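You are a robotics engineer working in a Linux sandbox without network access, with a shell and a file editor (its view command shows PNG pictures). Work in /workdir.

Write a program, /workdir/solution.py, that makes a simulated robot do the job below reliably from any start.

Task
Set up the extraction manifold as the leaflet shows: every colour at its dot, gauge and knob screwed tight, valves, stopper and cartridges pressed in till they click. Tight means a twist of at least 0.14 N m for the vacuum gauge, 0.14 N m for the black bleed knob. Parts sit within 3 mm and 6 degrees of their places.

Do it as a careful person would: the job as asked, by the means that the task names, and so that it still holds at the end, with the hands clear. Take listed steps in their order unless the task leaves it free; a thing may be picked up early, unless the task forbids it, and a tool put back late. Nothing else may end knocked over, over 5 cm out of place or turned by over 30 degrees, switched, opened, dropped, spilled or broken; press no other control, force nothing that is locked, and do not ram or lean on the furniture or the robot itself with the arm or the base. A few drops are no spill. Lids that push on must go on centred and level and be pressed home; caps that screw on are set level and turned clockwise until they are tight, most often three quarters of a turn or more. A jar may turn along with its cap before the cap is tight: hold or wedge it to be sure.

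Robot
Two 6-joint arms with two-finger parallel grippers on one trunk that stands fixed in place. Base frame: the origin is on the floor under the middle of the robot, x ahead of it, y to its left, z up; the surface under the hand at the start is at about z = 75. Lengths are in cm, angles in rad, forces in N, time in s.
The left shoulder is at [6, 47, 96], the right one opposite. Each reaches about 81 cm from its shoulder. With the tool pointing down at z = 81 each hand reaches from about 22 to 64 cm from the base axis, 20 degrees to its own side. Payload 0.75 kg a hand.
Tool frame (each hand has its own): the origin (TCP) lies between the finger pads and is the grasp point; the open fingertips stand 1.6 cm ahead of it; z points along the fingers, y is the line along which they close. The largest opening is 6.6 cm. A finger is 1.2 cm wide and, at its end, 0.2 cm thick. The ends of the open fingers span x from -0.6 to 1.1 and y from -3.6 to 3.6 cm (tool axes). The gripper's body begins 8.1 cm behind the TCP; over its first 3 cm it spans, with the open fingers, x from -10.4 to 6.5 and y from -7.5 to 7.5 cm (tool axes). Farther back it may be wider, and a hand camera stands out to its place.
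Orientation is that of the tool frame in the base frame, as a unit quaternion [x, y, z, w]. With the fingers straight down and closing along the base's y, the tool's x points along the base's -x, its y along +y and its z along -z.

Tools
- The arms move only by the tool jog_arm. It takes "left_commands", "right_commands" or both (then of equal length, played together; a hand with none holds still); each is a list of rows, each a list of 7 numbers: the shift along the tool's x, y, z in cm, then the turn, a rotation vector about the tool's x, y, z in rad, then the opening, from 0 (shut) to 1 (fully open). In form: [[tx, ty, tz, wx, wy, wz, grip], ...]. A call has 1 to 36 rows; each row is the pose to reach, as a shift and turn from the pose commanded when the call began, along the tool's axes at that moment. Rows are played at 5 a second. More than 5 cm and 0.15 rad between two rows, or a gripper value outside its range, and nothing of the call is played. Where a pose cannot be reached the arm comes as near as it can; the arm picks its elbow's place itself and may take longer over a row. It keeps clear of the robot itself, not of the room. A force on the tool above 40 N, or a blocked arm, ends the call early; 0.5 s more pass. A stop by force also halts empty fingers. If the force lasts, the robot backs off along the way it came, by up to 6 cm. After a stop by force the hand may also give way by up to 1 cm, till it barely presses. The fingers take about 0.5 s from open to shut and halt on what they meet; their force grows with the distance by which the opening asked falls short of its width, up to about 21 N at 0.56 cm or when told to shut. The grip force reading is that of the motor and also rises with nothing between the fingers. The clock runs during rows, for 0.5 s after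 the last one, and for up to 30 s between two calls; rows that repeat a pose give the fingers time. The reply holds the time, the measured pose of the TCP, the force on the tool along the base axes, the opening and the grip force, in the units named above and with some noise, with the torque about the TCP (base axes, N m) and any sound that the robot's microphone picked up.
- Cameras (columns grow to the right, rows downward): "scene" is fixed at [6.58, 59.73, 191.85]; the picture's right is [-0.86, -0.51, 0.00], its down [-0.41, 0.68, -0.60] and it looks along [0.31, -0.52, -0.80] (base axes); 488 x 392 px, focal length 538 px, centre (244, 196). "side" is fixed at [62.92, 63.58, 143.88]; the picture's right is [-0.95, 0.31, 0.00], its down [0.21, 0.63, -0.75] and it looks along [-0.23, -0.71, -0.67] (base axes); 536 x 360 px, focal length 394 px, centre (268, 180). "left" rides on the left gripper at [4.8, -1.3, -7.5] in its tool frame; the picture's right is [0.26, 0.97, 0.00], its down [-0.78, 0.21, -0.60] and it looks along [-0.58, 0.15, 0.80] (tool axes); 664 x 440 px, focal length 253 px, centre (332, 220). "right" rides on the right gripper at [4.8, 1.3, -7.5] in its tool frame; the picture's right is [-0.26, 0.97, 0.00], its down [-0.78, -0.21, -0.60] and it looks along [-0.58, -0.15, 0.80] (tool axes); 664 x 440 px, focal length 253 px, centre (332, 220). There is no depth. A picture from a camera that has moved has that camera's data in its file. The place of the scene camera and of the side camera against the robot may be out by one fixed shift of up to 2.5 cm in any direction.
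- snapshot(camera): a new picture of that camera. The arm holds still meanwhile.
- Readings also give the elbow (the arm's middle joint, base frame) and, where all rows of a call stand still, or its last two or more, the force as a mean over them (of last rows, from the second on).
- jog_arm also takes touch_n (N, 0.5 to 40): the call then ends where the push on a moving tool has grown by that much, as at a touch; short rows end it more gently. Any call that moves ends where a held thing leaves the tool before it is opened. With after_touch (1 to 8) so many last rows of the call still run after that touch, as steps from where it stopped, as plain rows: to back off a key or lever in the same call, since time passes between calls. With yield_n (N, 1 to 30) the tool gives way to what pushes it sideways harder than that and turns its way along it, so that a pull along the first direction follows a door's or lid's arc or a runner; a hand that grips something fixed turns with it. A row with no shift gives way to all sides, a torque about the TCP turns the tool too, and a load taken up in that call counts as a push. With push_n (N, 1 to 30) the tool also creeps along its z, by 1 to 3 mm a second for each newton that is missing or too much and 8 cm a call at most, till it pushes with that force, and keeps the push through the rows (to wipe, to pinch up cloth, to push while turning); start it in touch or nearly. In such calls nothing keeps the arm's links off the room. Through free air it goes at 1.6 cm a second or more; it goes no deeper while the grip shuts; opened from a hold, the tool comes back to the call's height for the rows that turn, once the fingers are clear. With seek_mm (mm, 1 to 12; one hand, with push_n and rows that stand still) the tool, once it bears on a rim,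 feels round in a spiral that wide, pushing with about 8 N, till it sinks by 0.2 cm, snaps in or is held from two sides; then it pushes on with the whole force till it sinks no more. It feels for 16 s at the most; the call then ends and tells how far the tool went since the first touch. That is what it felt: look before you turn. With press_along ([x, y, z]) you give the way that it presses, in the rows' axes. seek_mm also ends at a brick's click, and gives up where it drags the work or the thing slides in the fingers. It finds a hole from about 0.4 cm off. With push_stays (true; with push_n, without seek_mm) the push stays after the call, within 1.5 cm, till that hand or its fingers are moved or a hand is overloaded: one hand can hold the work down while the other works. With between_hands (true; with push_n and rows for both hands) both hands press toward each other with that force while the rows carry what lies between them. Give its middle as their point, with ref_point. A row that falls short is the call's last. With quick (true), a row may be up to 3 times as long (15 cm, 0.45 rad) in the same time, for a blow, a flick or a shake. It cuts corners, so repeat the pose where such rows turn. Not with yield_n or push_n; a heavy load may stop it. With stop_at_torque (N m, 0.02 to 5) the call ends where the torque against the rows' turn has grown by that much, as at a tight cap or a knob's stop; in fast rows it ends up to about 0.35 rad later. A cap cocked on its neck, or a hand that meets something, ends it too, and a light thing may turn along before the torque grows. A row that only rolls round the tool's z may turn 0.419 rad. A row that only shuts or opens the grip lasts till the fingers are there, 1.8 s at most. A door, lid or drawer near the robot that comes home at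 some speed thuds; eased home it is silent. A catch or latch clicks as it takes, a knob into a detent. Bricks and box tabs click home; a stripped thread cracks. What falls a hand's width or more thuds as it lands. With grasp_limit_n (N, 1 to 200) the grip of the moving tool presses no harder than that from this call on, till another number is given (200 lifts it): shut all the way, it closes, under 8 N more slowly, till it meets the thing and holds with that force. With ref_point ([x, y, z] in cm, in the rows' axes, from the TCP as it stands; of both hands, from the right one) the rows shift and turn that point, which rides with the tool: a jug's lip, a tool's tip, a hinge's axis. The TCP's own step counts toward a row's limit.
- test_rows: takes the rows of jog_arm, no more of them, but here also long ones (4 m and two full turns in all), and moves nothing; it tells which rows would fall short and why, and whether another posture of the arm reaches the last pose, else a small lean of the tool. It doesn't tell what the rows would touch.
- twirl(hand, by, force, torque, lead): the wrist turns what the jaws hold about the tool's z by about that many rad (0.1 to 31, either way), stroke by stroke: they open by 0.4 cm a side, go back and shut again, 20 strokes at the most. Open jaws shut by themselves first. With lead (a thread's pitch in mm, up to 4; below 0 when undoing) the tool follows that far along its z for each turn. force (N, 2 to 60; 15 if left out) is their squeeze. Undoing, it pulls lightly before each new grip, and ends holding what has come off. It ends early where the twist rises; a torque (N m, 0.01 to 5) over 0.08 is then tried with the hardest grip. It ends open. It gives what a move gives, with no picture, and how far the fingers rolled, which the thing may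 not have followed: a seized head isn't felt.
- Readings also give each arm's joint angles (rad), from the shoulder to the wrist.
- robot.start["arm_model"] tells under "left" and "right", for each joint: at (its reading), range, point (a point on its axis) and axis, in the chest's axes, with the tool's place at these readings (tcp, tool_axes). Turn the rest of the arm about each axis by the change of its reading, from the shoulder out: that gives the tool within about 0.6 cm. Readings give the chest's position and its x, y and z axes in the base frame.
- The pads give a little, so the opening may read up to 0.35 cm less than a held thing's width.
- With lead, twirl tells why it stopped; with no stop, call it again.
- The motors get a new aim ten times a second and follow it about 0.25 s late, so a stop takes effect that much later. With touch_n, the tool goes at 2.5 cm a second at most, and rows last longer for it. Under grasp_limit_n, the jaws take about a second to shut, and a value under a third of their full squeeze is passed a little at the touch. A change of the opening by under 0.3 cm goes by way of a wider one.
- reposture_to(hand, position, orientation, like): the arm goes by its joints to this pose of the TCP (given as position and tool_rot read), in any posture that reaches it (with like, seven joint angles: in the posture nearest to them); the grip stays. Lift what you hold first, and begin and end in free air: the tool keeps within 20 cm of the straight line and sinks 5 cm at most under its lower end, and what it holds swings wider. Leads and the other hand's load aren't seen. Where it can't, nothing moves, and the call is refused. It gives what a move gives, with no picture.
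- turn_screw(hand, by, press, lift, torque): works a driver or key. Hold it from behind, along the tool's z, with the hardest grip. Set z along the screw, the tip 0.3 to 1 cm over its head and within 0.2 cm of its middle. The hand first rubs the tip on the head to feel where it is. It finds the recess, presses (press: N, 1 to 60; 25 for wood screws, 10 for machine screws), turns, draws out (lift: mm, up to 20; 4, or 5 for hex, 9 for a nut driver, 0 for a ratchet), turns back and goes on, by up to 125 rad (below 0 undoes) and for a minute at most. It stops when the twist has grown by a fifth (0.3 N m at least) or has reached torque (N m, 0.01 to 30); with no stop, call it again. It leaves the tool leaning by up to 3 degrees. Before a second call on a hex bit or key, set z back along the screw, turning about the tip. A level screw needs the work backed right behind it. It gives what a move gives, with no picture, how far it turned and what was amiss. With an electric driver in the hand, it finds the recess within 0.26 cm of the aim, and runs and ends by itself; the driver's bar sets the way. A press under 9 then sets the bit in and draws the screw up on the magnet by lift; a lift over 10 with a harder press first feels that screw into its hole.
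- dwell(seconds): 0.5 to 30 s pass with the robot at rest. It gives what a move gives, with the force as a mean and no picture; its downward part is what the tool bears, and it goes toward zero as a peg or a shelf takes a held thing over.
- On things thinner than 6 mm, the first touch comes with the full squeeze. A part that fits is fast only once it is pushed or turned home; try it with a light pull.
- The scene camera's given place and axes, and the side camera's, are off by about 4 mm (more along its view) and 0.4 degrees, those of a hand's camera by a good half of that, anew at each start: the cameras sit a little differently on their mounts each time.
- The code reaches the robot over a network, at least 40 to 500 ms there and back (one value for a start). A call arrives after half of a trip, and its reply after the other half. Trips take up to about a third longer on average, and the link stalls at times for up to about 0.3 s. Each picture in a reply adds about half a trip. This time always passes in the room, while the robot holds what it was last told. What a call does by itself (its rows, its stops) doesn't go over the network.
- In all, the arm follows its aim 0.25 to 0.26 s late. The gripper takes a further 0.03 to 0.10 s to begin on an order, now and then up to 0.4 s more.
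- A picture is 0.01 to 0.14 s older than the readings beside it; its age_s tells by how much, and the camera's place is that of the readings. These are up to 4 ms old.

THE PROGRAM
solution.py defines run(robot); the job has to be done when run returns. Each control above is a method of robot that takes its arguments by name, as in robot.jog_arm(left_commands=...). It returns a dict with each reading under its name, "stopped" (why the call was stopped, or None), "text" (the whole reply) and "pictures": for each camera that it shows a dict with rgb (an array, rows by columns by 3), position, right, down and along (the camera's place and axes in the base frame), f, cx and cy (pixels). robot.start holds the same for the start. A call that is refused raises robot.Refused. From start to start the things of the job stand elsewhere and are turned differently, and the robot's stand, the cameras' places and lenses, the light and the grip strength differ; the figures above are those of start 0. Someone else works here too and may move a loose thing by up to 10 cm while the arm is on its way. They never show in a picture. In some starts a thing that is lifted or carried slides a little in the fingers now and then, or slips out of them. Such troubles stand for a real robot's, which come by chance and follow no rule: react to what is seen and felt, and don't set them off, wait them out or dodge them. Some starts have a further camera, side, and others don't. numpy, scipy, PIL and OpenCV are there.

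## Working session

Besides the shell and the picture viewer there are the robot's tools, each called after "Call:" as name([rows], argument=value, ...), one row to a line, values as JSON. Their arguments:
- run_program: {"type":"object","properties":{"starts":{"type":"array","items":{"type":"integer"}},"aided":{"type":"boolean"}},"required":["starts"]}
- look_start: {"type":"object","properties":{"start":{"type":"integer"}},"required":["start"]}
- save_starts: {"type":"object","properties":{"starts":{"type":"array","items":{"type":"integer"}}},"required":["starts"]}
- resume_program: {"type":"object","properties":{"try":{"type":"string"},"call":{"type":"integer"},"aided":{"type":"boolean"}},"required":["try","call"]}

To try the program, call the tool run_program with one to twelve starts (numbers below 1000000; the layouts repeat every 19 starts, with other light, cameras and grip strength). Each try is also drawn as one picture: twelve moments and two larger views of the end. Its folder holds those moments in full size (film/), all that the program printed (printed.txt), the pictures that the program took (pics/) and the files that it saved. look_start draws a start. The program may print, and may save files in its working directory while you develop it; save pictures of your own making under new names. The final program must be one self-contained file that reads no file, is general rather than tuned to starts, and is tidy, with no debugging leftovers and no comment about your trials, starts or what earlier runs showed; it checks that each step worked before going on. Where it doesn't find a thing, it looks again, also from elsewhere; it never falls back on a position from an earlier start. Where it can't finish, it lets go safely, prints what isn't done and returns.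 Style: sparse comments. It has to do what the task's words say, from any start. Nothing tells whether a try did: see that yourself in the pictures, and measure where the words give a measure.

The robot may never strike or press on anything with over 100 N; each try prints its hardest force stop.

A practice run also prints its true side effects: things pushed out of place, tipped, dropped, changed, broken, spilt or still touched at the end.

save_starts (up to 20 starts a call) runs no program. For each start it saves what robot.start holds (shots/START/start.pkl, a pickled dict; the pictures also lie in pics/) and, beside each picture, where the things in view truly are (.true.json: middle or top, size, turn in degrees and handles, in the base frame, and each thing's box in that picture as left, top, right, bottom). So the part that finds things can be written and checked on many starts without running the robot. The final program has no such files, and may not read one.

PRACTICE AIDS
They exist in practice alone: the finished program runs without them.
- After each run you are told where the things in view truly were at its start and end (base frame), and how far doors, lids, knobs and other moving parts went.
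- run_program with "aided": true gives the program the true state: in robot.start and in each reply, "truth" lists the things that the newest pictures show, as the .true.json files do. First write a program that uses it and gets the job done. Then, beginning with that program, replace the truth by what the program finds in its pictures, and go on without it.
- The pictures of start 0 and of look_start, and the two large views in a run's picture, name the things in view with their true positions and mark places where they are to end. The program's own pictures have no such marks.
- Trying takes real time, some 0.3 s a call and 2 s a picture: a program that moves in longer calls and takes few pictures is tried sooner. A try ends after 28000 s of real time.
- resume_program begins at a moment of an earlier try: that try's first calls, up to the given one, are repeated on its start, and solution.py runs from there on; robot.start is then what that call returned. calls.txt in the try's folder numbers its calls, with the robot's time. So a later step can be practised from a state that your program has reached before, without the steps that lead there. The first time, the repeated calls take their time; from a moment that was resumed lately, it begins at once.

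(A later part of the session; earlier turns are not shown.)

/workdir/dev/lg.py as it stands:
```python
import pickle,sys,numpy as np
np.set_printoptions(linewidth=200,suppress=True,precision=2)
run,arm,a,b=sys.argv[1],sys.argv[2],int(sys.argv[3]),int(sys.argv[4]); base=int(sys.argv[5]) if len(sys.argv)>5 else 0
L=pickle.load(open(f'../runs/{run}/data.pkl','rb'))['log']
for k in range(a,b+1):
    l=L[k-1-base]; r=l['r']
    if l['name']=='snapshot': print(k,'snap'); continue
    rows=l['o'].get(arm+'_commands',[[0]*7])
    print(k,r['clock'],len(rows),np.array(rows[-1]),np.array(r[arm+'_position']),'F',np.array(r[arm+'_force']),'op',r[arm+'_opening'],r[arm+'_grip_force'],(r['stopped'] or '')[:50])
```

Call:
run_program(starts=[149,150,151,152,153,154,155,156,157,158,159,160])

```text
start 149: the program ran to its end; ended at 1196 s after 741 calls; force stops 0; side effects: none; picture: runs/038_start149/film.png
truly, at the start (base frame, cm): glass vacuum chamber middle [47.0, -6.7, 80.5], turned -92.0 degrees; white tube rack middle [65.8, -18.1, 79.3], turned -76.0 degrees; manifold lid middle [64.0, 8.0, 76.7], turned -96.0 degrees; red banded collection tube middle [60.8, 28.5, 79.8], turned -90.0 degrees; yellow banded collection tube middle [49.4, 28.5, 79.8], turned -90.0 degrees; green banded collection tube middle [64.6, 28.5, 79.8], turned -90.0 degrees; blue banded collection tube middle [53.2, 28.5, 79.8], turned -90.0 degrees; purple banded collection tube middle [57.0, 28.5, 79.8], turned -90.0 degrees; red flow valve middle [51.8, -33.0, 77.4], turned -90.0 degrees; red banded sorbent cartridge middle [65.1, -40.5, 78.8], turned -90.0 degrees; yellow flow valve middle [63.2, -33.0, 77.4], turned -90.0 degrees; yellow banded sorbent cartridge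 middle [57.5, -40.5, 78.8], turned -90.0 degrees; green flow valve middle [48.0, -33.0, 77.4], turned -90.0 degrees; green banded sorbent cartridge middle [53.7, -40.5, 78.8], turned -90.0 degrees; blue flow valve middle [67.0, -33.0, 77.4], turned -90.0 degrees; blue banded sorbent cartridge middle [61.3, -40.5, 78.8], turned -90.0 degrees
truly, at the end (base frame, cm): glass vacuum chamber middle [26.3, -2.0, 80.5], turned -95.0 degrees; white tube rack middle [26.3, -1.7, 80.3], turned -96.0 degrees; manifold lid middle [26.3, -1.7, 87.0], turned -95.0 degrees; red banded collection tube middle [27.0, 6.3, 80.8], turned -157.0 degrees; yellow banded collection tube middle [26.6, 3.0, 80.8], turned -143.0 degrees; green banded collection tube middle [26.5, -0.2, 80.8], turned -138.0 degrees; blue banded collection tube middle [26.2, -3.3, 80.8], turned -143.0 degrees; purple banded collection tube middle [25.9, -6.5, 80.8], turned -140.0 degrees; red flow valve middle [27.0, 6.3, 89.6], turned -37.0 degrees; red banded sorbent cartridge middle [27.0, 6.3, 93.8], turned -28.0 degrees; yellow flow valve middle [26.7, 3.1, 89.6], turned -36.0 degrees; yellow banded sorbent cartridge middle [26.7, 3.1, 93.8], turned -30.0 degrees; green banded sorbent cartridge middle [26.4, -0.1, 93.8], turned -25.0 degrees; blue flow valve middle [26.2, -3.2, 89.6], turned -37.0 degrees; blue banded sorbent cartridge middle [26.2, -3.3, 93.9], turned -32.0 degrees; purple banded sorbent cartridge middle [25.9, -6.4, 93.8], turned -29.0 degrees

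start 150: the program ran to its end; ended at 1061 s after 752 calls; force stops 0; side effects: none; picture: runs/038_start150/film.png
truly, at the start (base frame, cm): glass vacuum chamber middle [42.0, -13.0, 80.5], turned -99.0 degrees; white tube rack middle [58.4, -26.7, 79.3], turned 74.0 degrees; manifold lid middle [62.8, 2.5, 76.7], turned -94.0 degrees; red banded collection tube middle [60.8, 18.5, 79.8], turned -90.0 degrees; yellow banded collection tube middle [49.4, 18.5, 79.8], turned -90.0 degrees; green banded collection tube middle [64.6, 18.5, 79.8], turned -90.0 degrees; blue banded collection tube middle [53.2, 18.5, 79.8], turned -90.0 degrees; purple banded collection tube middle [57.0, 18.5, 79.8], turned -90.0 degrees; red flow valve middle [51.8, -43.0, 77.4], turned -90.0 degrees; red banded sorbent cartridge middle [65.1, -50.5, 78.8], turned -90.0 degrees; yellow flow valve middle [63.2, -43.0, 77.4], turned -90.0 degrees; yellow banded sorbent cartridge middle [57.5, -50.5, 78.8], turned -90.0 degrees; green flow valve middle [48.0, -43.0, 77.4], turned -90.0 degrees; green banded sorbent cartridge middle [53.7, -50.5, 78.8], turned -90.0 degrees; blue flow valve middle [67.0, -43.0, 77.4], turned -90.0 degrees; blue banded sorbent cartridge middle [61.3, -50.5, 78.8], turned -90.0 degrees
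truly, at the end (base frame, cm): glass vacuum chamber middle [26.1, -2.0, 80.5], turned -91.0 degrees; white tube rack middle [26.2, -1.6, 80.3], turned -92.0 degrees; manifold lid middle [26.1, -1.6, 87.0], turned -91.0 degrees; red banded collection tube middle [26.3, 6.4, 80.8], turned -157.0 degrees; yellow banded collection tube middle [26.3, 3.1, 80.8], turned -133.0 degrees; green banded collection tube middle [26.1, 0.1, 80.8], turned -136.0 degrees; blue banded collection tube middle [26.3, -3.2, 80.8], turned -127.0 degrees; purple banded collection tube middle [26.2, -6.4, 80.8], turned -130.0 degrees; red flow valve middle [26.2, 6.4, 89.6], turned -30.0 degrees; red banded sorbent cartridge middle [26.2, 6.4, 93.8], turned -17.0 degrees; yellow flow valve middle [26.2, 3.2, 89.6], turned -26.0 degrees; yellow banded sorbent cartridge middle [26.2, 3.2, 93.8], turned -18.0 degrees; green flow valve middle [26.1, 0.0, 89.6], turned -31.0 degrees; green banded sorbent cartridge middle [26.1, 0.0, 93.8], turned -6.0 degrees; blue flow valve middle [26.0, -3.2, 89.6], turned -28.0 degrees; blue banded sorbent cartridge middle [26.0, -3.2, 93.8], turned -9.0 degrees

start 151: the program ran to its end; ended at 998 s after 723 calls; force stops 0; side effects: none; picture: runs/038_start151/film.png
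truly, at the start (base frame, cm): glass vacuum chamber middle [41.0, -8.3, 80.5], turned 83.0 degrees; white tube rack middle [61.4, -14.0, 79.3], turned 89.0 degrees; manifold lid middle [64.0, 13.5, 76.7], turned -89.0 degrees; red banded collection tube middle [60.8, 28.5, 79.8], turned -90.0 degrees; yellow banded collection tube middle [49.4, 28.5, 79.8], turned -90.0 degrees; green banded collection tube middle [64.6, 28.5, 79.8], turned -90.0 degrees; blue banded collection tube middle [53.2, 28.5, 79.8], turned -90.0 degrees; purple banded collection tube middle [57.0, 28.5, 79.8], turned -90.0 degrees; red flow valve middle [51.8, -33.0, 77.4], turned -90.0 degrees; red banded sorbent cartridge middle [65.1, -40.5, 78.8], turned -90.0 degrees; yellow flow valve middle [63.2, -33.0, 77.4], turned -90.0 degrees; yellow banded sorbent cartridge middle [57.5, -40.5, 78.8], turned -90.0 degrees; green flow valve middle [48.0, -33.0, 77.4], turned -90.0 degrees; green banded sorbent cartridge middle [53.7, -40.5, 78.8], turned -90.0 degrees; blue flow valve middle [67.0, -33.0, 77.4], turned -90.0 degrees; blue banded sorbent cartridge middle [61.3, -40.5, 78.8], turned -90.0 degrees
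truly, at the end (base frame, cm): glass vacuum chamber middle [25.7, -2.0, 80.5], turned 84.0 degrees; white tube rack middle [25.7, -2.3, 80.3], turned 84.0 degrees; manifold lid middle [25.7, -2.5, 87.0], turned 84.0 degrees; red banded collection tube middle [24.8, -10.2, 80.8], turned -161.0 degrees; yellow banded collection tube middle [25.1, -7.0, 80.8], turned -139.0 degrees; green banded collection tube middle [25.5, -3.9, 80.8], turned -143.0 degrees; blue banded collection tube middle [25.9, -0.8, 80.8], turned -143.0 degrees; purple banded collection tube middle [26.2, 2.3, 80.8], turned -148.0 degrees; red flow valve middle [24.8, -10.4, 89.6], turned -43.0 degrees; red banded sorbent cartridge middle [24.7, -10.4, 93.8], turned -34.0 degrees; yellow flow valve middle [25.2, -7.2, 89.7], turned -39.0 degrees; yellow banded sorbent cartridge middle [25.3, -7.2, 93.9], turned -28.0 degrees; green flow valve middle [25.5, -4.0, 89.6], turned -43.0 degrees; green banded sorbent cartridge middle [25.5, -4.0, 93.9], turned -27.0 degrees; blue flow valve middle [25.8, -0.9, 89.6], turned -36.0 degrees; blue banded sorbent cartridge middle [25.8, -0.8, 93.8], turned -32.0 degrees

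start 152: the program ran to its end; ended at 1105 s after 786 calls; force stops 0; side effects: none; picture: runs/038_start152/film.png
truly, at the start (base frame, cm): glass vacuum chamber middle [37.6, -6.0, 80.5], turned 60.0 degrees; white tube rack middle [64.5, -13.2, 79.3], turned 87.0 degrees; manifold lid middle [65.0, 11.6, 76.7], turned -91.0 degrees; red banded collection tube middle [60.8, 28.5, 79.8], turned -90.0 degrees; yellow banded collection tube middle [49.4, 28.5, 79.8], turned -90.0 degrees; green banded collection tube middle [64.6, 28.5, 79.8], turned -90.0 degrees; blue banded collection tube middle [53.2, 28.5, 79.8], turned -90.0 degrees; purple banded collection tube middle [57.0, 28.5, 79.8], turned -90.0 degrees; red flow valve middle [51.8, -33.0, 77.4], turned -90.0 degrees; red banded sorbent cartridge middle [65.1, -40.5, 78.8], turned -90.0 degrees; yellow flow valve middle [63.2, -33.0, 77.4], turned -90.0 degrees; yellow banded sorbent cartridge middle [57.5, -40.5, 78.8], turned -90.0 degrees; green flow valve middle [48.0, -33.0, 77.4], turned -90.0 degrees; green banded sorbent cartridge middle [53.7, -40.5, 78.8], turned -90.0 degrees; blue flow valve middle [67.0, -33.0, 77.4], turned -90.0 degrees; blue banded sorbent cartridge middle [61.3, -40.5, 78.8], turned -90.0 degrees
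truly, at the end (base frame, cm): glass vacuum chamber middle [25.7, -1.8, 80.5], turned 85.0 degrees; white tube rack middle [25.6, -2.0, 80.3], turned 84.0 degrees; manifold lid middle [25.7, -2.1, 87.0], turned 85.0 degrees; red banded collection tube middle [24.8, -10.1, 80.8], turned -154.0 degrees; yellow banded collection tube middle [25.0, -6.8, 80.8], turned -138.0 degrees; green banded collection tube middle [25.4, -3.7, 80.8], turned -141.0 degrees; blue banded collection tube middle [25.7, -0.4, 80.8], turned -142.0 degrees; purple banded collection tube middle [26.2, 2.7, 80.8], turned -147.0 degrees; red flow valve middle [24.9, -10.1, 89.6], turned -43.0 degrees; red banded sorbent cartridge middle [24.9, -10.1, 93.8], turned -35.0 degrees; yellow banded sorbent cartridge middle [25.3, -6.7, 93.8], turned -28.0 degrees; green flow valve middle [25.5, -3.7, 89.6], turned -42.0 degrees; green banded sorbent cartridge middle [25.5, -3.7, 93.8], turned -26.0 degrees; blue banded sorbent cartridge middle [25.8, -0.5, 93.8], turned -31.0 degrees; purple flow valve middle [26.1, 2.7, 89.6], turned -36.0 degrees; purple banded sorbent cartridge middle [26.1, 2.8, 93.8], turned -33.0 degrees
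setting the lid on: the lid is not seated

start 153: the program ran to its end; ended at 1053 s after 759 calls; force stops 0; side effects: none; picture: runs/038_start153/film.png
truly, at the start (base frame, cm): glass vacuum chamber middle [40.4, -10.5, 80.5], turned 118.0 degrees; white tube rack middle [63.6, -17.8, 79.3], turned -75.0 degrees; manifold lid middle [64.2, 8.9, 76.7], turned -92.0 degrees; red banded collection tube middle [60.8, 28.5, 79.8], turned -90.0 degrees; yellow banded collection tube middle [49.4, 28.5, 79.8], turned -90.0 degrees; green banded collection tube middle [64.6, 28.5, 79.8], turned -90.0 degrees; blue banded collection tube middle [53.2, 28.5, 79.8], turned -90.0 degrees; purple banded collection tube middle [57.0, 28.5, 79.8], turned -90.0 degrees; red flow valve middle [51.8, -33.0, 77.4], turned -90.0 degrees; red banded sorbent cartridge middle [65.1, -40.5, 78.8], turned -90.0 degrees; yellow flow valve middle [63.2, -33.0, 77.4], turned -90.0 degrees; yellow banded sorbent cartridge middle [57.5, -40.5, 78.8], turned -90.0 degrees; green flow valve middle [48.0, -33.0, 77.4], turned -90.0 degrees; green banded sorbent cartridge middle [53.7, -40.5, 78.8], turned -90.0 degrees; blue flow valve middle [67.0, -33.0, 77.4], turned -90.0 degrees; blue banded sorbent cartridge middle [61.3, -40.5, 78.8], turned -90.0 degrees
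truly, at the end (base frame, cm): glass vacuum chamber middle [27.0, -1.5, 80.5], turned 91.0 degrees; white tube rack middle [27.1, -2.0, 80.3], turned 91.0 degrees; manifold lid middle [27.0, -1.9, 87.0], turned 91.0 degrees; red banded collection tube middle [27.2, -10.1, 80.8], turned -153.0 degrees; yellow banded collection tube middle [27.3, -6.8, 80.8], turned -136.0 degrees; green banded collection tube middle [27.2, -3.6, 80.8], turned -140.0 degrees; blue banded collection tube middle [27.1, -0.5, 80.8], turned -136.0 degrees; purple banded collection tube middle [27.2, 2.8, 80.8], turned -135.0 degrees; red flow valve middle [27.2, -9.9, 89.6], turned -44.0 degrees; red banded sorbent cartridge middle [27.2, -9.9, 93.8], turned -37.0 degrees; yellow flow valve middle [27.1, -6.7, 89.6], turned -41.0 degrees; yellow banded sorbent cartridge middle [27.1, -6.7, 93.8], turned -23.0 degrees; green flow valve middle [27.1, -3.5, 89.6], turned -44.0 degrees; green banded sorbent cartridge middle [27.1, -3.5, 93.8], turned -22.0 degrees; blue flow valve middle [27.0, -0.3, 89.6], turned -36.0 degrees; blue banded sorbent cartridge middle [27.0, -0.3, 93.8], turned -26.0 degrees

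start 154: the program ran to its end; ended at 5332 s after 2954 calls; force stops 0; side effects: spe lid is still touched; picture: runs/038_start154/film.png
truly, at the start (base frame, cm): glass vacuum chamber middle [41.8, -18.2, 80.5], turned -111.0 degrees; white tube rack middle [66.6, -23.7, 79.3], turned -91.0 degrees; manifold lid middle [63.0, 1.3, 76.7], turned -94.0 degrees; red banded collection tube middle [60.8, 18.5, 79.8], turned -90.0 degrees; yellow banded collection tube middle [49.4, 18.5, 79.8], turned -90.0 degrees; green banded collection tube middle [64.6, 18.5, 79.8], turned -90.0 degrees; blue banded collection tube middle [53.2, 18.5, 79.8], turned -90.0 degrees; purple banded collection tube middle [57.0, 18.5, 79.8], turned -90.0 degrees; red flow valve middle [51.8, -43.0, 77.4], turned -90.0 degrees; red banded sorbent cartridge middle [65.1, -50.5, 78.8], turned -90.0 degrees; yellow flow valve middle [63.2, -43.0, 77.4], turned -90.0 degrees; yellow banded sorbent cartridge middle [57.5, -50.5, 78.8], turned -90.0 degrees; green flow valve middle [48.0, -43.0, 77.4], turned -90.0 degrees; green banded sorbent cartridge middle [53.7, -50.5, 78.8], turned -90.0 degrees; blue flow valve middle [67.0, -43.0, 77.4], turned -90.0 degrees; blue banded sorbent cartridge middle [61.3, -50.5, 78.8], turned -90.0 degrees
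truly, at the end (base frame, cm): glass vacuum chamber middle [26.8, -2.1, 80.5], turned -95.0 degrees; white tube rack middle [26.7, -1.7, 80.3], turned -95.0 degrees; manifold lid middle [18.8, -14.0, 86.3], turned -84.0 degrees; red banded collection tube middle [27.3, 6.3, 80.8], turned -154.0 degrees; yellow banded collection tube middle [27.0, 3.0, 80.8], turned -146.0 degrees; green banded collection tube middle [26.8, -0.3, 80.8], turned -148.0 degrees; blue banded collection tube middle [26.5, -3.2, 80.8], turned -138.0 degrees; purple banded collection tube middle [26.2, -6.4, 80.8], turned -131.0 degrees; red flow valve middle [17.1, -6.1, 88.7], turned -19.0 degrees; red banded sorbent cartridge middle [15.5, -6.2, 92.7], turned -5.0 degrees; yellow flow valve middle [17.4, -9.3, 88.7], turned -19.0 degrees; yellow banded sorbent cartridge middle [15.9, -9.4, 92.7], turned 19.0 degrees; green flow valve middle [17.7, -12.5, 88.8], turned -20.0 degrees; green banded sorbent cartridge middle [16.2, -12.6, 92.7], turned 19.0 degrees; blue flow valve middle [18.0, -15.6, 88.8], turned -20.0 degrees; blue banded sorbent cartridge middle [16.5, -15.8, 92.7], turned 1.0 degrees
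finding the things: the rack is not to be seen
finding the things: the rack is not to be seen
setting the rack in: the rack slipped out of the fingers
pressing the blue cartridge in: the blue cartridge is not in its place
pressing the blue cartridge in: the lid is not seated
pressing the blue cartridge in: the lid is not seated
pressing the blue cartridge in: the lid is not seated
pressing the blue cartridge in: the lid is not seated
pressing the blue cartridge in: the lid is not seated
pressing the blue cartridge in: the lid is not seated
pressing the blue cartridge in: the lid is not seated
NOT DONE pressing the blue cartridge in
pressing the purple cartridge in: the lid is not seated
pressing the purple cartridge in: the lid is not seated
pressing the purple cartridge in: the lid is not seated
pressing the purple cartridge in: the lid is not seated
pressing the purple cartridge in: the lid is not seated
pressing the purple cartridge in: the lid is not seated
pressing the purple cartridge in: the lid is not seated
pressing the purple cartridge in: the lid is not seated
NOT DONE pressing the purple cartridge in
checking the manifold: the lid is not seated
checking the manifold: the lid is not seated
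checking the manifold: the lid is not seated
checking the manifold: the lid is not seated
checking the manifold: the lid is not seated
checking the manifold: the lid is not seated
checking the manifold: the lid is not seated
checking the manifold: the lid is not seated
NOT DONE checking the manifold

start 155: the program ran to its end; ended at 1193 s after 779 calls; force stops 0; side effects: none; picture: runs/038_start155/film.png
truly, at the start (base frame, cm): glass vacuum chamber middle [33.2, -2.9, 80.5], turned -50.0 degrees; white tube rack middle [60.3, -18.1, 79.3], turned -95.0 degrees; manifold lid middle [64.4, 9.4, 76.7], turned -90.0 degrees; red banded collection tube middle [60.8, 28.5, 79.8], turned -90.0 degrees; yellow banded collection tube middle [49.4, 28.5, 79.8], turned -90.0 degrees; green banded collection tube middle [64.6, 28.5, 79.8], turned -90.0 degrees; blue banded collection tube middle [53.2, 28.5, 79.8], turned -90.0 degrees; purple banded collection tube middle [57.0, 28.5, 79.8], turned -90.0 degrees; red flow valve middle [51.8, -33.0, 77.4], turned -90.0 degrees; red banded sorbent cartridge middle [65.1, -40.5, 78.8], turned -90.0 degrees; yellow flow valve middle [63.2, -33.0, 77.4], turned -90.0 degrees; yellow banded sorbent cartridge middle [57.5, -40.5, 78.8], turned -90.0 degrees; green flow valve middle [48.0, -33.0, 77.4], turned -90.0 degrees; green banded sorbent cartridge middle [53.7, -40.5, 78.8], turned -90.0 degrees; blue flow valve middle [67.0, -33.0, 77.4], turned -90.0 degrees; blue banded sorbent cartridge middle [61.3, -40.5, 78.8], turned -90.0 degrees
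truly, at the end (base frame, cm): glass vacuum chamber middle [26.9, -2.7, 80.5], turned -90.0 degrees; white tube rack middle [27.1, -2.5, 80.3], turned -90.0 degrees; manifold lid middle [26.8, -2.3, 87.0], turned -90.0 degrees; red banded collection tube middle [27.1, 5.5, 80.8], turned -157.0 degrees; green banded collection tube middle [27.2, -1.0, 80.8], turned -139.0 degrees; blue banded collection tube middle [27.2, -4.0, 80.8], turned -137.0 degrees; purple banded collection tube middle [27.0, -7.2, 80.8], turned -139.0 degrees; red flow valve middle [26.8, 5.7, 89.6], turned -39.0 degrees; red banded sorbent cartridge middle [26.8, 5.7, 93.8], turned -28.0 degrees; yellow flow valve middle [26.8, 2.5, 89.6], turned -37.0 degrees; yellow banded sorbent cartridge middle [26.8, 2.5, 93.8], turned -25.0 degrees; green flow valve middle [26.8, -0.7, 89.6], turned -40.0 degrees; green banded sorbent cartridge middle [26.9, -0.7, 93.9], turned -26.0 degrees; blue flow valve middle [26.8, -3.9, 89.6], turned -38.0 degrees; blue banded sorbent cartridge middle [26.8, -3.9, 93.8], turned -28.0 degrees; purple flow valve middle [26.8, -7.1, 89.6], turned -42.0 degrees

start 156: the program ran to its end; ended at 1070 s after 755 calls; force stops 0; side effects: none; picture: runs/038_start156/film.png
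truly, at the start (base frame, cm): glass vacuum chamber middle [45.9, -11.0, 80.5], turned 107.0 degrees; white tube rack middle [66.4, -15.2, 79.3], turned -89.0 degrees; manifold lid middle [64.4, 9.1, 76.7], turned -94.0 degrees; red banded collection tube middle [60.8, 28.5, 79.8], turned -90.0 degrees; yellow banded collection tube middle [49.4, 28.5, 79.8], turned -90.0 degrees; green banded collection tube middle [64.6, 28.5, 79.8], turned -90.0 degrees; blue banded collection tube middle [53.2, 28.5, 79.8], turned -90.0 degrees; purple banded collection tube middle [57.0, 28.5, 79.8], turned -90.0 degrees; red flow valve middle [51.8, -33.0, 77.4], turned -90.0 degrees; red banded sorbent cartridge middle [65.1, -40.5, 78.8], turned -90.0 degrees; yellow flow valve middle [63.2, -33.0, 77.4], turned -90.0 degrees; yellow banded sorbent cartridge middle [57.5, -40.5, 78.8], turned -90.0 degrees; green flow valve middle [48.0, -33.0, 77.4], turned -90.0 degrees; green banded sorbent cartridge middle [53.7, -40.5, 78.8], turned -90.0 degrees; blue flow valve middle [67.0, -33.0, 77.4], turned -90.0 degrees; blue banded sorbent cartridge middle [61.3, -40.5, 78.8], turned -90.0 degrees
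truly, at the end (base frame, cm): glass vacuum chamber middle [25.5, -2.1, 80.5], turned 84.0 degrees; white tube rack middle [25.5, -2.7, 80.3], turned 84.0 degrees; manifold lid middle [25.4, -2.6, 87.0], turned 84.0 degrees; red banded collection tube middle [24.6, -10.6, 80.8], turned -161.0 degrees; yellow banded collection tube middle [24.9, -7.4, 80.8], turned -139.0 degrees; green banded collection tube middle [25.2, -4.4, 80.8], turned -142.0 degrees; blue banded collection tube middle [25.6, -1.1, 80.8], turned -143.0 degrees; purple banded collection tube middle [26.0, 2.1, 80.8], turned -142.0 degrees; red flow valve middle [24.5, -10.5, 89.6], turned -44.0 degrees; red banded sorbent cartridge middle [24.5, -10.5, 93.8], turned -34.0 degrees; yellow flow valve middle [24.9, -7.3, 89.6], turned -40.0 degrees; yellow banded sorbent cartridge middle [24.9, -7.3, 93.8], turned -34.0 degrees; green flow valve middle [25.3, -4.2, 89.6], turned -42.0 degrees; green banded sorbent cartridge middle [25.2, -4.2, 93.8], turned -28.0 degrees; blue flow valve middle [25.6, -1.0, 89.6], turned -37.0 degrees; blue banded sorbent cartridge middle [25.7, -0.9, 93.8], turned -31.0 degrees

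start 157: the program ran to its end; ended at 1447 s after 784 calls; force stops 0; side effects: none; picture: runs/038_start157/film.png
truly, at the start (base frame, cm): glass vacuum chamber middle [42.0, -15.3, 80.5], turned 62.0 degrees; white tube rack middle [63.4, -28.7, 79.3], turned -83.0 degrees; manifold lid middle [63.5, -0.6, 76.7], turned -90.0 degrees; red banded collection tube middle [60.8, 18.5, 79.8], turned -90.0 degrees; yellow banded collection tube middle [49.4, 18.5, 79.8], turned -90.0 degrees; green banded collection tube middle [64.6, 18.5, 79.8], turned -90.0 degrees; blue banded collection tube middle [53.2, 18.5, 79.8], turned -90.0 degrees; purple banded collection tube middle [57.0, 18.5, 79.8], turned -90.0 degrees; red flow valve middle [51.8, -43.0, 77.4], turned -90.0 degrees; red banded sorbent cartridge middle [65.1, -50.5, 78.8], turned -90.0 degrees; yellow flow valve middle [63.2, -43.0, 77.4], turned -90.0 degrees; yellow banded sorbent cartridge middle [57.5, -50.5, 78.8], turned -90.0 degrees; green flow valve middle [48.0, -43.0, 77.4], turned -90.0 degrees; green banded sorbent cartridge middle [53.7, -50.5, 78.8], turned -90.0 degrees; blue flow valve middle [67.0, -43.0, 77.4], turned -90.0 degrees; blue banded sorbent cartridge middle [61.3, -50.5, 78.8], turned -90.0 degrees
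truly, at the end (base frame, cm): glass vacuum chamber middle [26.1, -1.5, 80.5], turned 95.0 degrees; white tube rack middle [26.2, -1.9, 80.3], turned 95.0 degrees; manifold lid middle [26.2, -1.8, 87.0], turned 95.0 degrees; red banded collection tube middle [26.8, -10.0, 80.8], turned -139.0 degrees; yellow banded collection tube middle [26.6, -6.7, 80.8], turned -126.0 degrees; green banded collection tube middle [26.3, -3.7, 80.8], turned -139.0 degrees; blue banded collection tube middle [26.0, -0.3, 80.8], turned -127.0 degrees; purple banded collection tube middle [25.8, 2.8, 80.8], turned -127.0 degrees; red flow valve middle [26.9, -9.8, 89.6], turned -35.0 degrees; red banded sorbent cartridge middle [26.9, -9.8, 93.8], turned -18.0 degrees; yellow flow valve middle [26.6, -6.6, 89.6], turned -31.0 degrees; yellow banded sorbent cartridge middle [26.6, -6.6, 93.8], turned 4.0 degrees; green flow valve middle [26.3, -3.4, 89.6], turned -32.0 degrees; green banded sorbent cartridge middle [26.3, -3.4, 93.9], turned -3.0 degrees; blue flow valve middle [26.0, -0.2, 89.6], turned -27.0 degrees; blue banded sorbent cartridge middle [26.0, -0.2, 93.8], turned -6.0 degrees

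start 158: the program ran to its end; ended at 1073 s after 769 calls; force stops 0; side effects: none; picture: runs/038_start158/film.png
truly, at the start (base frame, cm): glass vacuum chamber middle [35.1, -14.7, 80.5], turned 8.0 degrees; white tube rack middle [60.6, -15.5, 79.3], turned -103.0 degrees; manifold lid middle [47.3, 4.6, 76.7], turned 176.0 degrees; red banded collection tube middle [60.8, 28.5, 79.8], turned -90.0 degrees; yellow banded collection tube middle [49.4, 28.5, 79.8], turned -90.0 degrees; green banded collection tube middle [64.6, 28.5, 79.8], turned -90.0 degrees; blue banded collection tube middle [53.2, 28.5, 79.8], turned -90.0 degrees; purple banded collection tube middle [57.0, 28.5, 79.8], turned -90.0 degrees; red flow valve middle [51.8, -33.0, 77.4], turned -90.0 degrees; red banded sorbent cartridge middle [65.1, -40.5, 78.8], turned -90.0 degrees; yellow flow valve middle [63.2, -33.0, 77.4], turned -90.0 degrees; yellow banded sorbent cartridge middle [57.5, -40.5, 78.8], turned -90.0 degrees; green flow valve middle [48.0, -33.0, 77.4], turned -90.0 degrees; green banded sorbent cartridge middle [53.7, -40.5, 78.8], turned -90.0 degrees; blue flow valve middle [67.0, -33.0, 77.4], turned -90.0 degrees; blue banded sorbent cartridge middle [61.3, -40.5, 78.8], turned -90.0 degrees
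truly, at the end (base frame, cm): glass vacuum chamber middle [26.1, -2.4, 80.5], turned -87.0 degrees; white tube rack middle [26.1, -2.0, 80.3], turned -87.0 degrees; manifold lid middle [26.0, -2.1, 87.0], turned -87.0 degrees; red banded collection tube middle [25.8, 6.0, 80.8], turned -152.0 degrees; yellow banded collection tube middle [25.9, 2.9, 80.8], turned -138.0 degrees; green banded collection tube middle [26.0, -0.4, 80.8], turned -139.0 degrees; blue banded collection tube middle [26.3, -3.4, 80.8], turned -136.0 degrees; purple banded collection tube middle [26.2, -6.7, 80.8], turned -139.0 degrees; red flow valve middle [25.7, 5.9, 89.6], turned -37.0 degrees; red banded sorbent cartridge middle [25.7, 5.9, 93.8], turned -28.0 degrees; yellow flow valve middle [25.8, 2.7, 89.6], turned -36.0 degrees; yellow banded sorbent cartridge middle [25.8, 2.7, 93.8], turned -22.0 degrees; green flow valve middle [25.9, -0.5, 89.6], turned -43.0 degrees; green banded sorbent cartridge middle [26.0, -0.5, 93.9], turned -25.0 degrees; blue flow valve middle [26.1, -3.7, 89.6], turned -39.0 degrees; blue banded sorbent cartridge middle [26.1, -3.7, 93.8], turned -22.0 degrees
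setting the lid on: the lid has moved

start 159: the program ran to its end; ended at 1092 s after 730 calls; force stops 0; side effects: none; picture: runs/038_start159/film.png
truly, at the start (base frame, cm): glass vacuum chamber middle [42.3, -11.9, 80.5], turned -97.0 degrees; white tube rack middle [60.3, -27.7, 79.3], turned 54.0 degrees; manifold lid middle [64.2, 2.0, 76.7], turned -91.0 degrees; red banded collection tube middle [60.8, 18.5, 79.8], turned -90.0 degrees; yellow banded collection tube middle [49.4, 18.5, 79.8], turned -90.0 degrees; green banded collection tube middle [64.6, 18.5, 79.8], turned -90.0 degrees; blue banded collection tube middle [53.2, 18.5, 79.8], turned -90.0 degrees; purple banded collection tube middle [57.0, 18.5, 79.8], turned -90.0 degrees; red flow valve middle [51.8, -43.0, 77.4], turned -90.0 degrees; red banded sorbent cartridge middle [65.1, -50.5, 78.8], turned -90.0 degrees; yellow flow valve middle [63.2, -43.0, 77.4], turned -90.0 degrees; yellow banded sorbent cartridge middle [57.5, -50.5, 78.8], turned -90.0 degrees; green flow valve middle [48.0, -43.0, 77.4], turned -90.0 degrees; green banded sorbent cartridge middle [53.7, -50.5, 78.8], turned -90.0 degrees; blue flow valve middle [67.0, -43.0, 77.4], turned -90.0 degrees; blue banded sorbent cartridge middle [61.3, -50.5, 78.8], turned -90.0 degrees
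truly, at the end (base frame, cm): glass vacuum chamber middle [26.0, -2.3, 80.5], turned -96.0 degrees; white tube rack middle [26.2, -1.7, 80.3], turned -96.0 degrees; manifold lid middle [26.1, -1.9, 87.0], turned -96.0 degrees; red banded collection tube middle [27.0, 6.2, 80.8], turned -154.0 degrees; yellow banded collection tube middle [26.7, 3.0, 80.8], turned -127.0 degrees; green banded collection tube middle [26.3, -0.3, 80.8], turned -136.0 degrees; blue banded collection tube middle [26.1, -3.3, 80.8], turned -133.0 degrees; purple banded collection tube middle [25.8, -6.4, 80.8], turned -131.0 degrees; red flow valve middle [27.0, 6.1, 89.7], turned -28.0 degrees; red banded sorbent cartridge middle [27.0, 6.1, 93.9], turned -17.0 degrees; yellow flow valve middle [26.6, 2.9, 89.6], turned -26.0 degrees; yellow banded sorbent cartridge middle [26.6, 2.9, 93.8], turned -18.0 degrees; green flow valve middle [26.3, -0.2, 89.7], turned -29.0 degrees; green banded sorbent cartridge middle [26.4, -0.1, 93.9], turned -18.0 degrees; blue flow valve middle [25.9, -3.5, 89.6], turned -28.0 degrees; blue banded sorbent cartridge middle [26.0, -3.4, 93.9], turned -19.0 degrees

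start 160: the program ran to its end; ended at 1185 s after 750 calls; force stops 0; side effects: none; picture: runs/038_start160/film.png
truly, at the start (base frame, cm): glass vacuum chamber middle [39.3, -13.7, 80.5], turned 57.0 degrees; white tube rack middle [63.5, -15.4, 79.3], turned -94.0 degrees; manifold lid middle [63.1, 12.0, 76.7], turned -88.0 degrees; red banded collection tube middle [60.8, 28.5, 79.8], turned -90.0 degrees; yellow banded collection tube middle [49.4, 28.5, 79.8], turned -90.0 degrees; green banded collection tube middle [64.6, 28.5, 79.8], turned -90.0 degrees; blue banded collection tube middle [53.2, 28.5, 79.8], turned -90.0 degrees; purple banded collection tube middle [57.0, 28.5, 79.8], turned -90.0 degrees; red flow valve middle [51.8, -33.0, 77.4], turned -90.0 degrees; red banded sorbent cartridge middle [65.1, -40.5, 78.8], turned -90.0 degrees; yellow flow valve middle [63.2, -33.0, 77.4], turned -90.0 degrees; yellow banded sorbent cartridge middle [57.5, -40.5, 78.8], turned -90.0 degrees; green flow valve middle [48.0, -33.0, 77.4], turned -90.0 degrees; green banded sorbent cartridge middle [53.7, -40.5, 78.8], turned -90.0 degrees; blue flow valve middle [67.0, -33.0, 77.4], turned -90.0 degrees; blue banded sorbent cartridge middle [61.3, -40.5, 78.8], turned -90.0 degrees
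truly, at the end (base frame, cm): glass vacuum chamber middle [26.4, -1.4, 80.5], turned 98.0 degrees; white tube rack middle [26.7, -1.6, 80.3], turned 98.0 degrees; manifold lid middle [26.5, -1.8, 87.0], turned 98.0 degrees; red banded collection tube middle [27.7, -9.4, 80.8], turned -147.0 degrees; yellow banded collection tube middle [27.2, -6.3, 80.8], turned -138.0 degrees; green banded collection tube middle [26.8, -3.2, 80.8], turned -140.0 degrees; blue banded collection tube middle [26.4, 0.1, 80.8], turned -136.0 degrees; purple banded collection tube middle [26.1, 3.2, 80.8], turned -136.0 degrees; red flow valve middle [27.5, -9.7, 89.6], turned -46.0 degrees; red banded sorbent cartridge middle [27.5, -9.7, 93.8], turned -17.0 degrees; yellow flow valve middle [27.1, -6.5, 89.7], turned -41.0 degrees; yellow banded sorbent cartridge middle [27.1, -6.5, 93.9], turned -18.0 degrees; green flow valve middle [26.7, -3.4, 89.6], turned -41.0 degrees; green banded sorbent cartridge middle [26.7, -3.4, 93.8], turned -21.0 degrees; blue banded sorbent cartridge middle [26.2, -0.2, 93.8], turned -14.0 degrees; purple flow valve middle [25.9, 2.9, 89.6], turned -36.0 degrees
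```

```bash
cd /workdir/runs; for d in 038_*; do echo "== $d"; grep -E "tighten|not tight|TROUBLE|passed its|thud|pop|crack|no click|felt" $d/notes.txt | cut -c1-170; grep -c "heard: snap" $d/notes.txt; done
```

```text
== 038_start149
155/37 tighten 24.1 [-0.03  0.26  0.42  0.55]
238/48 tighten 25.0 [0.06 0.2  0.18 0.26 0.2  0.22 0.23 0.26 0.27 0.27 0.28 0.3  0.32 0.3  0.28 0.25 0.28 0.28 0.55]
11
== 038_start150
184/40 tighten 30.3 [-0.09  0.18  0.14  0.23  0.17  0.22  0.19  0.26  0.21  0.21  0.22  0.24  0.25  0.29  0.23  0.29  0.3   0.35  0.35  0.44]
258/51 tighten 30.6 [0.1  0.26 0.25 0.25 0.29 0.27 0.24 0.3  0.29 0.33 0.51]
11
== 038_start151
163/37 tighten 31.6 [0.   0.22 0.28 0.3  0.29 0.35 0.5 ]
226/48 tighten 31.8 [0.07 0.46 0.67]
11
== 038_start152
181/43 tighten 31.4 [-0.    0.24  0.29  0.29  0.51]
246/54 tighten 31.1 [0.12 0.34 0.52]
492/124 TROUBLE setting the lid on the lid is not seated 
11
== 038_start153
175/38 tighten 31.6 [0.07 0.19 0.17 0.21 0.21 0.25 0.24 0.22 0.28 0.31 0.28 0.27 0.27 0.26 0.23 0.32 0.44]
247/49 tighten 32.1 [0.05 0.19 0.25 0.31 0.34 0.32 0.23 0.31 0.3  0.28 0.48]
11
== 038_start154
37/16 TROUBLE finding the things the rack is not to be seen 
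74/32 TROUBLE finding the things the rack is not to be seen 
243/69 tighten 31.6 [0.1  0.25 0.3  0.24 0.27 0.3  0.32 0.32 0.28 0.35 0.32 0.32 0.38 0.32 0.27 0.41 0.55]
329/80 tighten 32.2 [0.06 0.19 0.14 0.21 0.19 0.19 0.22 0.19 0.24 0.24 0.23 0.21 0.22 0.31 0.27 0.28 0.31 0.29 0.29 0.31 0.29 0.44 0.5 ]
388/96 TROUBLE setting the rack in the rack slipped out of the fingers 
799/205 >> jog_arm heard: thud, thud
826/219 TROUBLE pressing the blue cartridge in the blue cartridge is not in its place 
924/265 TROUBLE pressing the blue cartridge in the lid is not seated 
1019/309 TROUBLE pressing the blue cartridge in the lid is not seated 
1109/351 TROUBLE pressing the blue cartridge in the lid is not seated 
1205/395 TROUBLE pressing the blue cartridge in the lid is not seated 
1290/435 TROUBLE pressing the blue cartridge in the lid is not seated 
1385/479 TROUBLE pressing the blue cartridge in the lid is not seated 
1481/523 TROUBLE pressing the blue cartridge in the lid is not seated 
1577/567 TROUBLE pressing the purple cartridge in the lid is not seated 
1667/609 TROUBLE pressing the purple cartridge in the lid is not seated 
1763/653 TROUBLE pressing the purple cartridge in the lid is not seated 
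1853/695 TROUBLE pressing the purple cartridge in the lid is not seated 
1949/739 TROUBLE pressing the purple cartridge in the lid is not seated 
2045/783 TROUBLE pressing the purple cartridge in the lid is not seated 
2141/827 TROUBLE pressing the purple cartridge in the lid is not seated 
2232/869 TROUBLE pressing the purple cartridge in the lid is not seated 
2321/911 TROUBLE checking the manifold the lid is not seated 
2417/955 TROUBLE checking the manifold the lid is not seated 
2507/997 TROUBLE checking the manifold the lid is not seated 
2597/1039 TROUBLE checking the manifold the lid is not seated 
2682/1079 TROUBLE checking the manifold the lid is not seated 
2771/1121 TROUBLE checking the manifold the lid is not seated 
2867/1165 TROUBLE checking the manifold the lid is not seated 
2952/1205 TROUBLE checking the manifold the lid is not seated 
10
== 038_start155
176/40 tighten 31.5 [0.   0.18 0.26 0.3  0.32 0.29 0.29 0.31 0.28 0.26 0.35 0.54]
263/53 tighten 32.1 [0.1  0.16 0.17 0.21 0.24 0.24 0.24 0.27 0.3  0.28 0.31 0.25 0.31 0.29 0.27 0.29 0.3  0.29 0.62]
11
== 038_start156
176/42 tighten 24.0 [0.   0.3  0.44 0.4  0.5 ]
246/53 tighten 23.7 [0.15 0.29 0.27 0.3  0.31 0.28 0.33 0.36 0.57]
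471/114 felt [ 0.02  0.02 -0.67]
11
== 038_start157
195/45 tighten 31.6 [0.08 0.3  0.31 0.45]
280/59 tighten 30.9 [0.08 0.22 0.24 0.23 0.24 0.23 0.35 0.37 0.39 0.47]
11
== 038_start158
182/40 tighten 21.9 [-0.01  0.2   0.32  0.4   0.21  0.37  0.23  0.23  0.27  0.32  0.28  0.42  0.37  0.34  0.38  0.46]
262/51 tighten 22.4 [0.09 0.19 0.18 0.21 0.21 0.25 0.25 0.24 0.26 0.28 0.32 0.31 0.27 0.33 0.27 0.32 0.45]
449/103 TROUBLE setting the lid on the lid has moved 
492/115 felt [-0.02 -0.05 -0.6 ]
11
== 038_start159
155/37 tighten 31.5 [-0.01  0.22  0.47  0.65]
234/48 tighten 31.5 [0.09 0.19 0.19 0.24 0.22 0.26 0.23 0.28 0.28 0.24 0.32 0.25 0.3  0.27 0.28 0.32 0.52]
449/108 felt [-0.02 -0.03 -0.65]
11
== 038_start160
161/37 tighten 29.8 [-0.06  0.2   0.33  0.37  0.42]
230/48 tighten 29.4 [0.21 0.33 0.34 0.35 0.31 0.35 0.35 0.41 0.5 ]
11
```

```bash
cd /workdir/runs; awk -F/ '$1>=762 && $1<=850' 038_start154/notes.txt | cut -c1-170; cd ../dev; python lg.py 038_start154 right 786 812
```

```text
763/196 resync [ 0.04 -0.    0.22 -0.   -0.    0.  ]
765/197 look right ['lid+'] [26.58 -1.85 -1.65]
765/197 in hand 0 0.75 48 [ 0.1   0.07 -0.01  0.   -0.02 -0.  ]
767/198 look right ['lid+'] [26.59 -1.83 -1.65]
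767/198 in hand 0 0.75 47 [ 0.02 -0.01 -0.04  0.   -0.01  0.  ]
768/198 miss [ 0.08 -0.01  0.19] [ 0. -0.  0.]
769/198 entered [ 0.06  0.09 -0.07]
770/198 >> jog_arm heard: snap
771/198 clicked [ 0.03  0.04 -0.68]
775/199 look right ['lid+'] [26.58 -1.77 -1.65]
775/199 locate green cartridge 0.89 46 [-1.64  0.02  5.2 ] [-0.01 -0.  ]
775/199 inspect [-0.07  0.01  0.  ]
775/199 == checkpoint 775 pressing the green cartridge in t=1086.7
775/199 ## 20 pressing the blue cartridge in
775/199 pick blue cartridge 0.0 0.0 -0.07 1.13
778/200 look right ['car+'] [ 57.52 -50.64   3.14]
778/200 locate blue cartridge 1.0 52 [-3.87  0.01  0.41] [ 0.02 -0.  ]
780/201 look right ['car+'] [ 57.52 -50.64   3.14]
780/201 locate blue cartridge 0.84 56 [-3.85  0.02  0.43] [ 0.01 -0.01]
781/201 at [ 0.01  0.08 -0.14]
782/201 close 1.58 1.4 33.4
784/202 look right []
784/202 in hand 0 0.54 35 [-0.05 -0.01 -0.05 -0.    0.02  0.  ]
786/202 resync [ 0.35 -0.04  0.68 -0.   -0.01  0.  ]
788/203 look right ['lid+'] [26.6  -1.83 -1.65]
788/203 in hand 0 0.75 50 [ 0.03  0.05  0.01 -0.01 -0.    0.  ]
790/204 look right ['lid+'] [26.62 -1.84 -1.66]
790/204 in hand 0 0.76 50 [-0.01 -0.01 -0.   -0.01  0.    0.  ]
791/204 miss [0.04 0.04 0.55] [ 0. -0.  0.]
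792/204 entered [ 0.1   0.07 -0.11]
793/204 >> jog_arm heard: snap
794/204 clicked [ 0.03  0.04 -0.6 ]
798/205 look right ['lid-']
798/205 locate blue cartridge 0.35 22 [1.6 0.  5.2] [0. 0.]
799/205 >> jog_arm heard: thud, thud
800/206 look right ['lid-', 'rac-', 'cha-']
802/207 look right ['lid-', 'rac-', 'cha-']
804/208 look right ['lid-', 'rac-', 'cha-']
806/209 look right ['lid-', 'rac-', 'cha-']
808/210 look right ['lid-', 'rac-', 'cha-']
810/211 look right ['lid-', 'rac-', 'cha+'] [26.53 -1.67 -1.64]
812/212 look right ['lid-']
812/212 locate blue cartridge 0.16 8 [1.6 0.  5.2] [0. 0.]
814/213 look right ['lid-', 'rac-', 'cha-']
816/214 look right ['lid-', 'rac-', 'cha-']
818/215 look right ['lid-', 'rac-', 'cha-']
820/216 look right ['lid-', 'rac-', 'cha-']
822/217 look right ['lid-', 'rac-', 'cha-']
824/218 look right ['lid-', 'rac-', 'cha+'] [26.5  -1.68 -1.64]
826/219 look right ['lid-']
826/219 locate blue cartridge 0.09 3 [1.6 0.  5.2] [0. 0.]
826/219 TROUBLE pressing the blue cartridge in the blue cartridge is not in its place 
828/220 look right ['cha-']
828/220 seat lid 0.11 21 [0.71 0.1  0.76 0.14] [-0.56  0.16]
830/221 look right ['cha-']
830/221 seat lid 0.12 23 [0.06 0.07 0.69 0.69] [ 0.9  -0.59]
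832/222 look right ['cha-']
832/222 seat lid 0.08 20 [-0.   -0.05  0.03 -0.02] [1.35 0.27]
834/223 look right ['lid-', 'rac-', 'cha-']
836/224 look right ['lid-', 'rac-', 'cha-']
838/225 look right ['lid-', 'rac-', 'cha-']
840/226 look right ['lid-', 'rac-', 'cha-']
842/227 look right ['lid-', 'rac-', 'cha-']
844/228 look right ['lid-', 'rac-', 'cha-']
846/229 look right ['lid-', 'rac-', 'cha-']
849/230 look left ['lid-', 'rac-', 'cha-']
786 1100.1 1 [0 0 0 0 0 0 0] [ 61.99 -50.48  86.23] F [-8.1 -0.3 -4.9] op 1.4 32.7 
787 1105.9 26 [ 38.34  43.8  -19.03  -0.11  -0.01  -1.18   0.  ] [ 26.53  -2.93 100.58] F [ 8.3 16.7  4.6] op 1.4 33.2 
788 snap
789 1107.8 5 [ 0.04 -0.17  4.51  0.01  0.04 -0.01  0.  ] [26.79 -2.74 97.79] F [2.6 3.8 5.2] op 1.4 33.0 
790 snap
791 1109.1 2 [ 0.07 -0.08  1.03  0.01  0.   -0.    0.  ] [26.86 -2.92 96.91] F [1.6 3.4 3.9] op 1.4 33.2 
792 1110.5 4 [ 0.04  0.2   0.96  0.    0.   -0.01  0.  ] [26.9  -2.88 96.25] F [ 3.4  6.5 11. ] op 1.4 32.7 
793 1111.7 3 [ 0.2   0.11  0.84 -0.    0.02  0.    0.  ] [26.84 -2.9  95.79] F [ 2.8  3.7 11.9] op 1.4 33.3 
794 1112.4 1 [-0.27 -0.08 -1.31  0.   -0.03  0.    0.  ] [26.84 -2.9  95.77] F [-4.6 -8.2 -3.3] op 1.4 33.1 
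795 1113.2 1 [0. 0. 0. 0. 0. 0. 0.] [26.83 -2.9  95.77] F [-4.2 -8.3 -2.5] op 1.4 32.6 
796 1114.2 1 [0.   0.   0.   0.   0.   0.   0.41] [26.81 -2.92 95.76] F [-3.9 -9.5 -1.6] op 2.72 0.0 
797 1115.6 3 [-0.13 -0.25 -5.82 -0.   -0.03  0.01  0.41] [26.79 -2.86 99.38] F [ 4.1 10.8 -4. ] op 2.72 0.0 
798 snap
799 1118.2 7 [  9.99  -0.27 -10.52  -0.01  -0.19   0.     0.41] [ 22.3 -11.9 111. ] F [ 4.8 10.6  6.9] op 2.72 0.0 
800 snap
801 1122.0 11 [-1.12 -8.37 -4.24 -0.13  0.03 -0.58  0.41] [ 29.27 -15.94 116.37] F [ -8.9  -8.7 -11. ] op 2.72 0.0 
802 snap
803 1126.6 16 [-8.89  9.54  9.26  0.24 -0.05  1.16  0.41] [ 18.96  -6.43 107.73] F [ 3.5 13.1  6.5] op 2.72 0.1 
804 snap
805 1129.6 7 [  2.01 -16.26   5.21   0.05   0.03   0.06   0.41] [ 26.33 -21.04 102.72] F [4.1 7.9 5.5] op 2.72 0.1 
806 snap
807 1132.7 8 [-17.4   -6.6    4.45   0.04   0.01   0.13   0.41] [ 45.18 -19.39 103.25] F [-4.6 -2.4  0.4] op 2.72 0.1 
808 snap
809 1136.0 11 [ 24.44 -11.66  -5.82   0.03  -0.01   0.11   0.41] [ 25.05 -38.14 103.08] F [7.2 3.2 5.8] op 2.72 0.1 
810 snap
811 1140.7 18 [-8.13 30.77  0.72 -0.32 -0.   -1.37  0.41] [ 26.93  -6.26 103.87] F [2.5 2.  5.4] op 2.72 0.0 
812 snap
```

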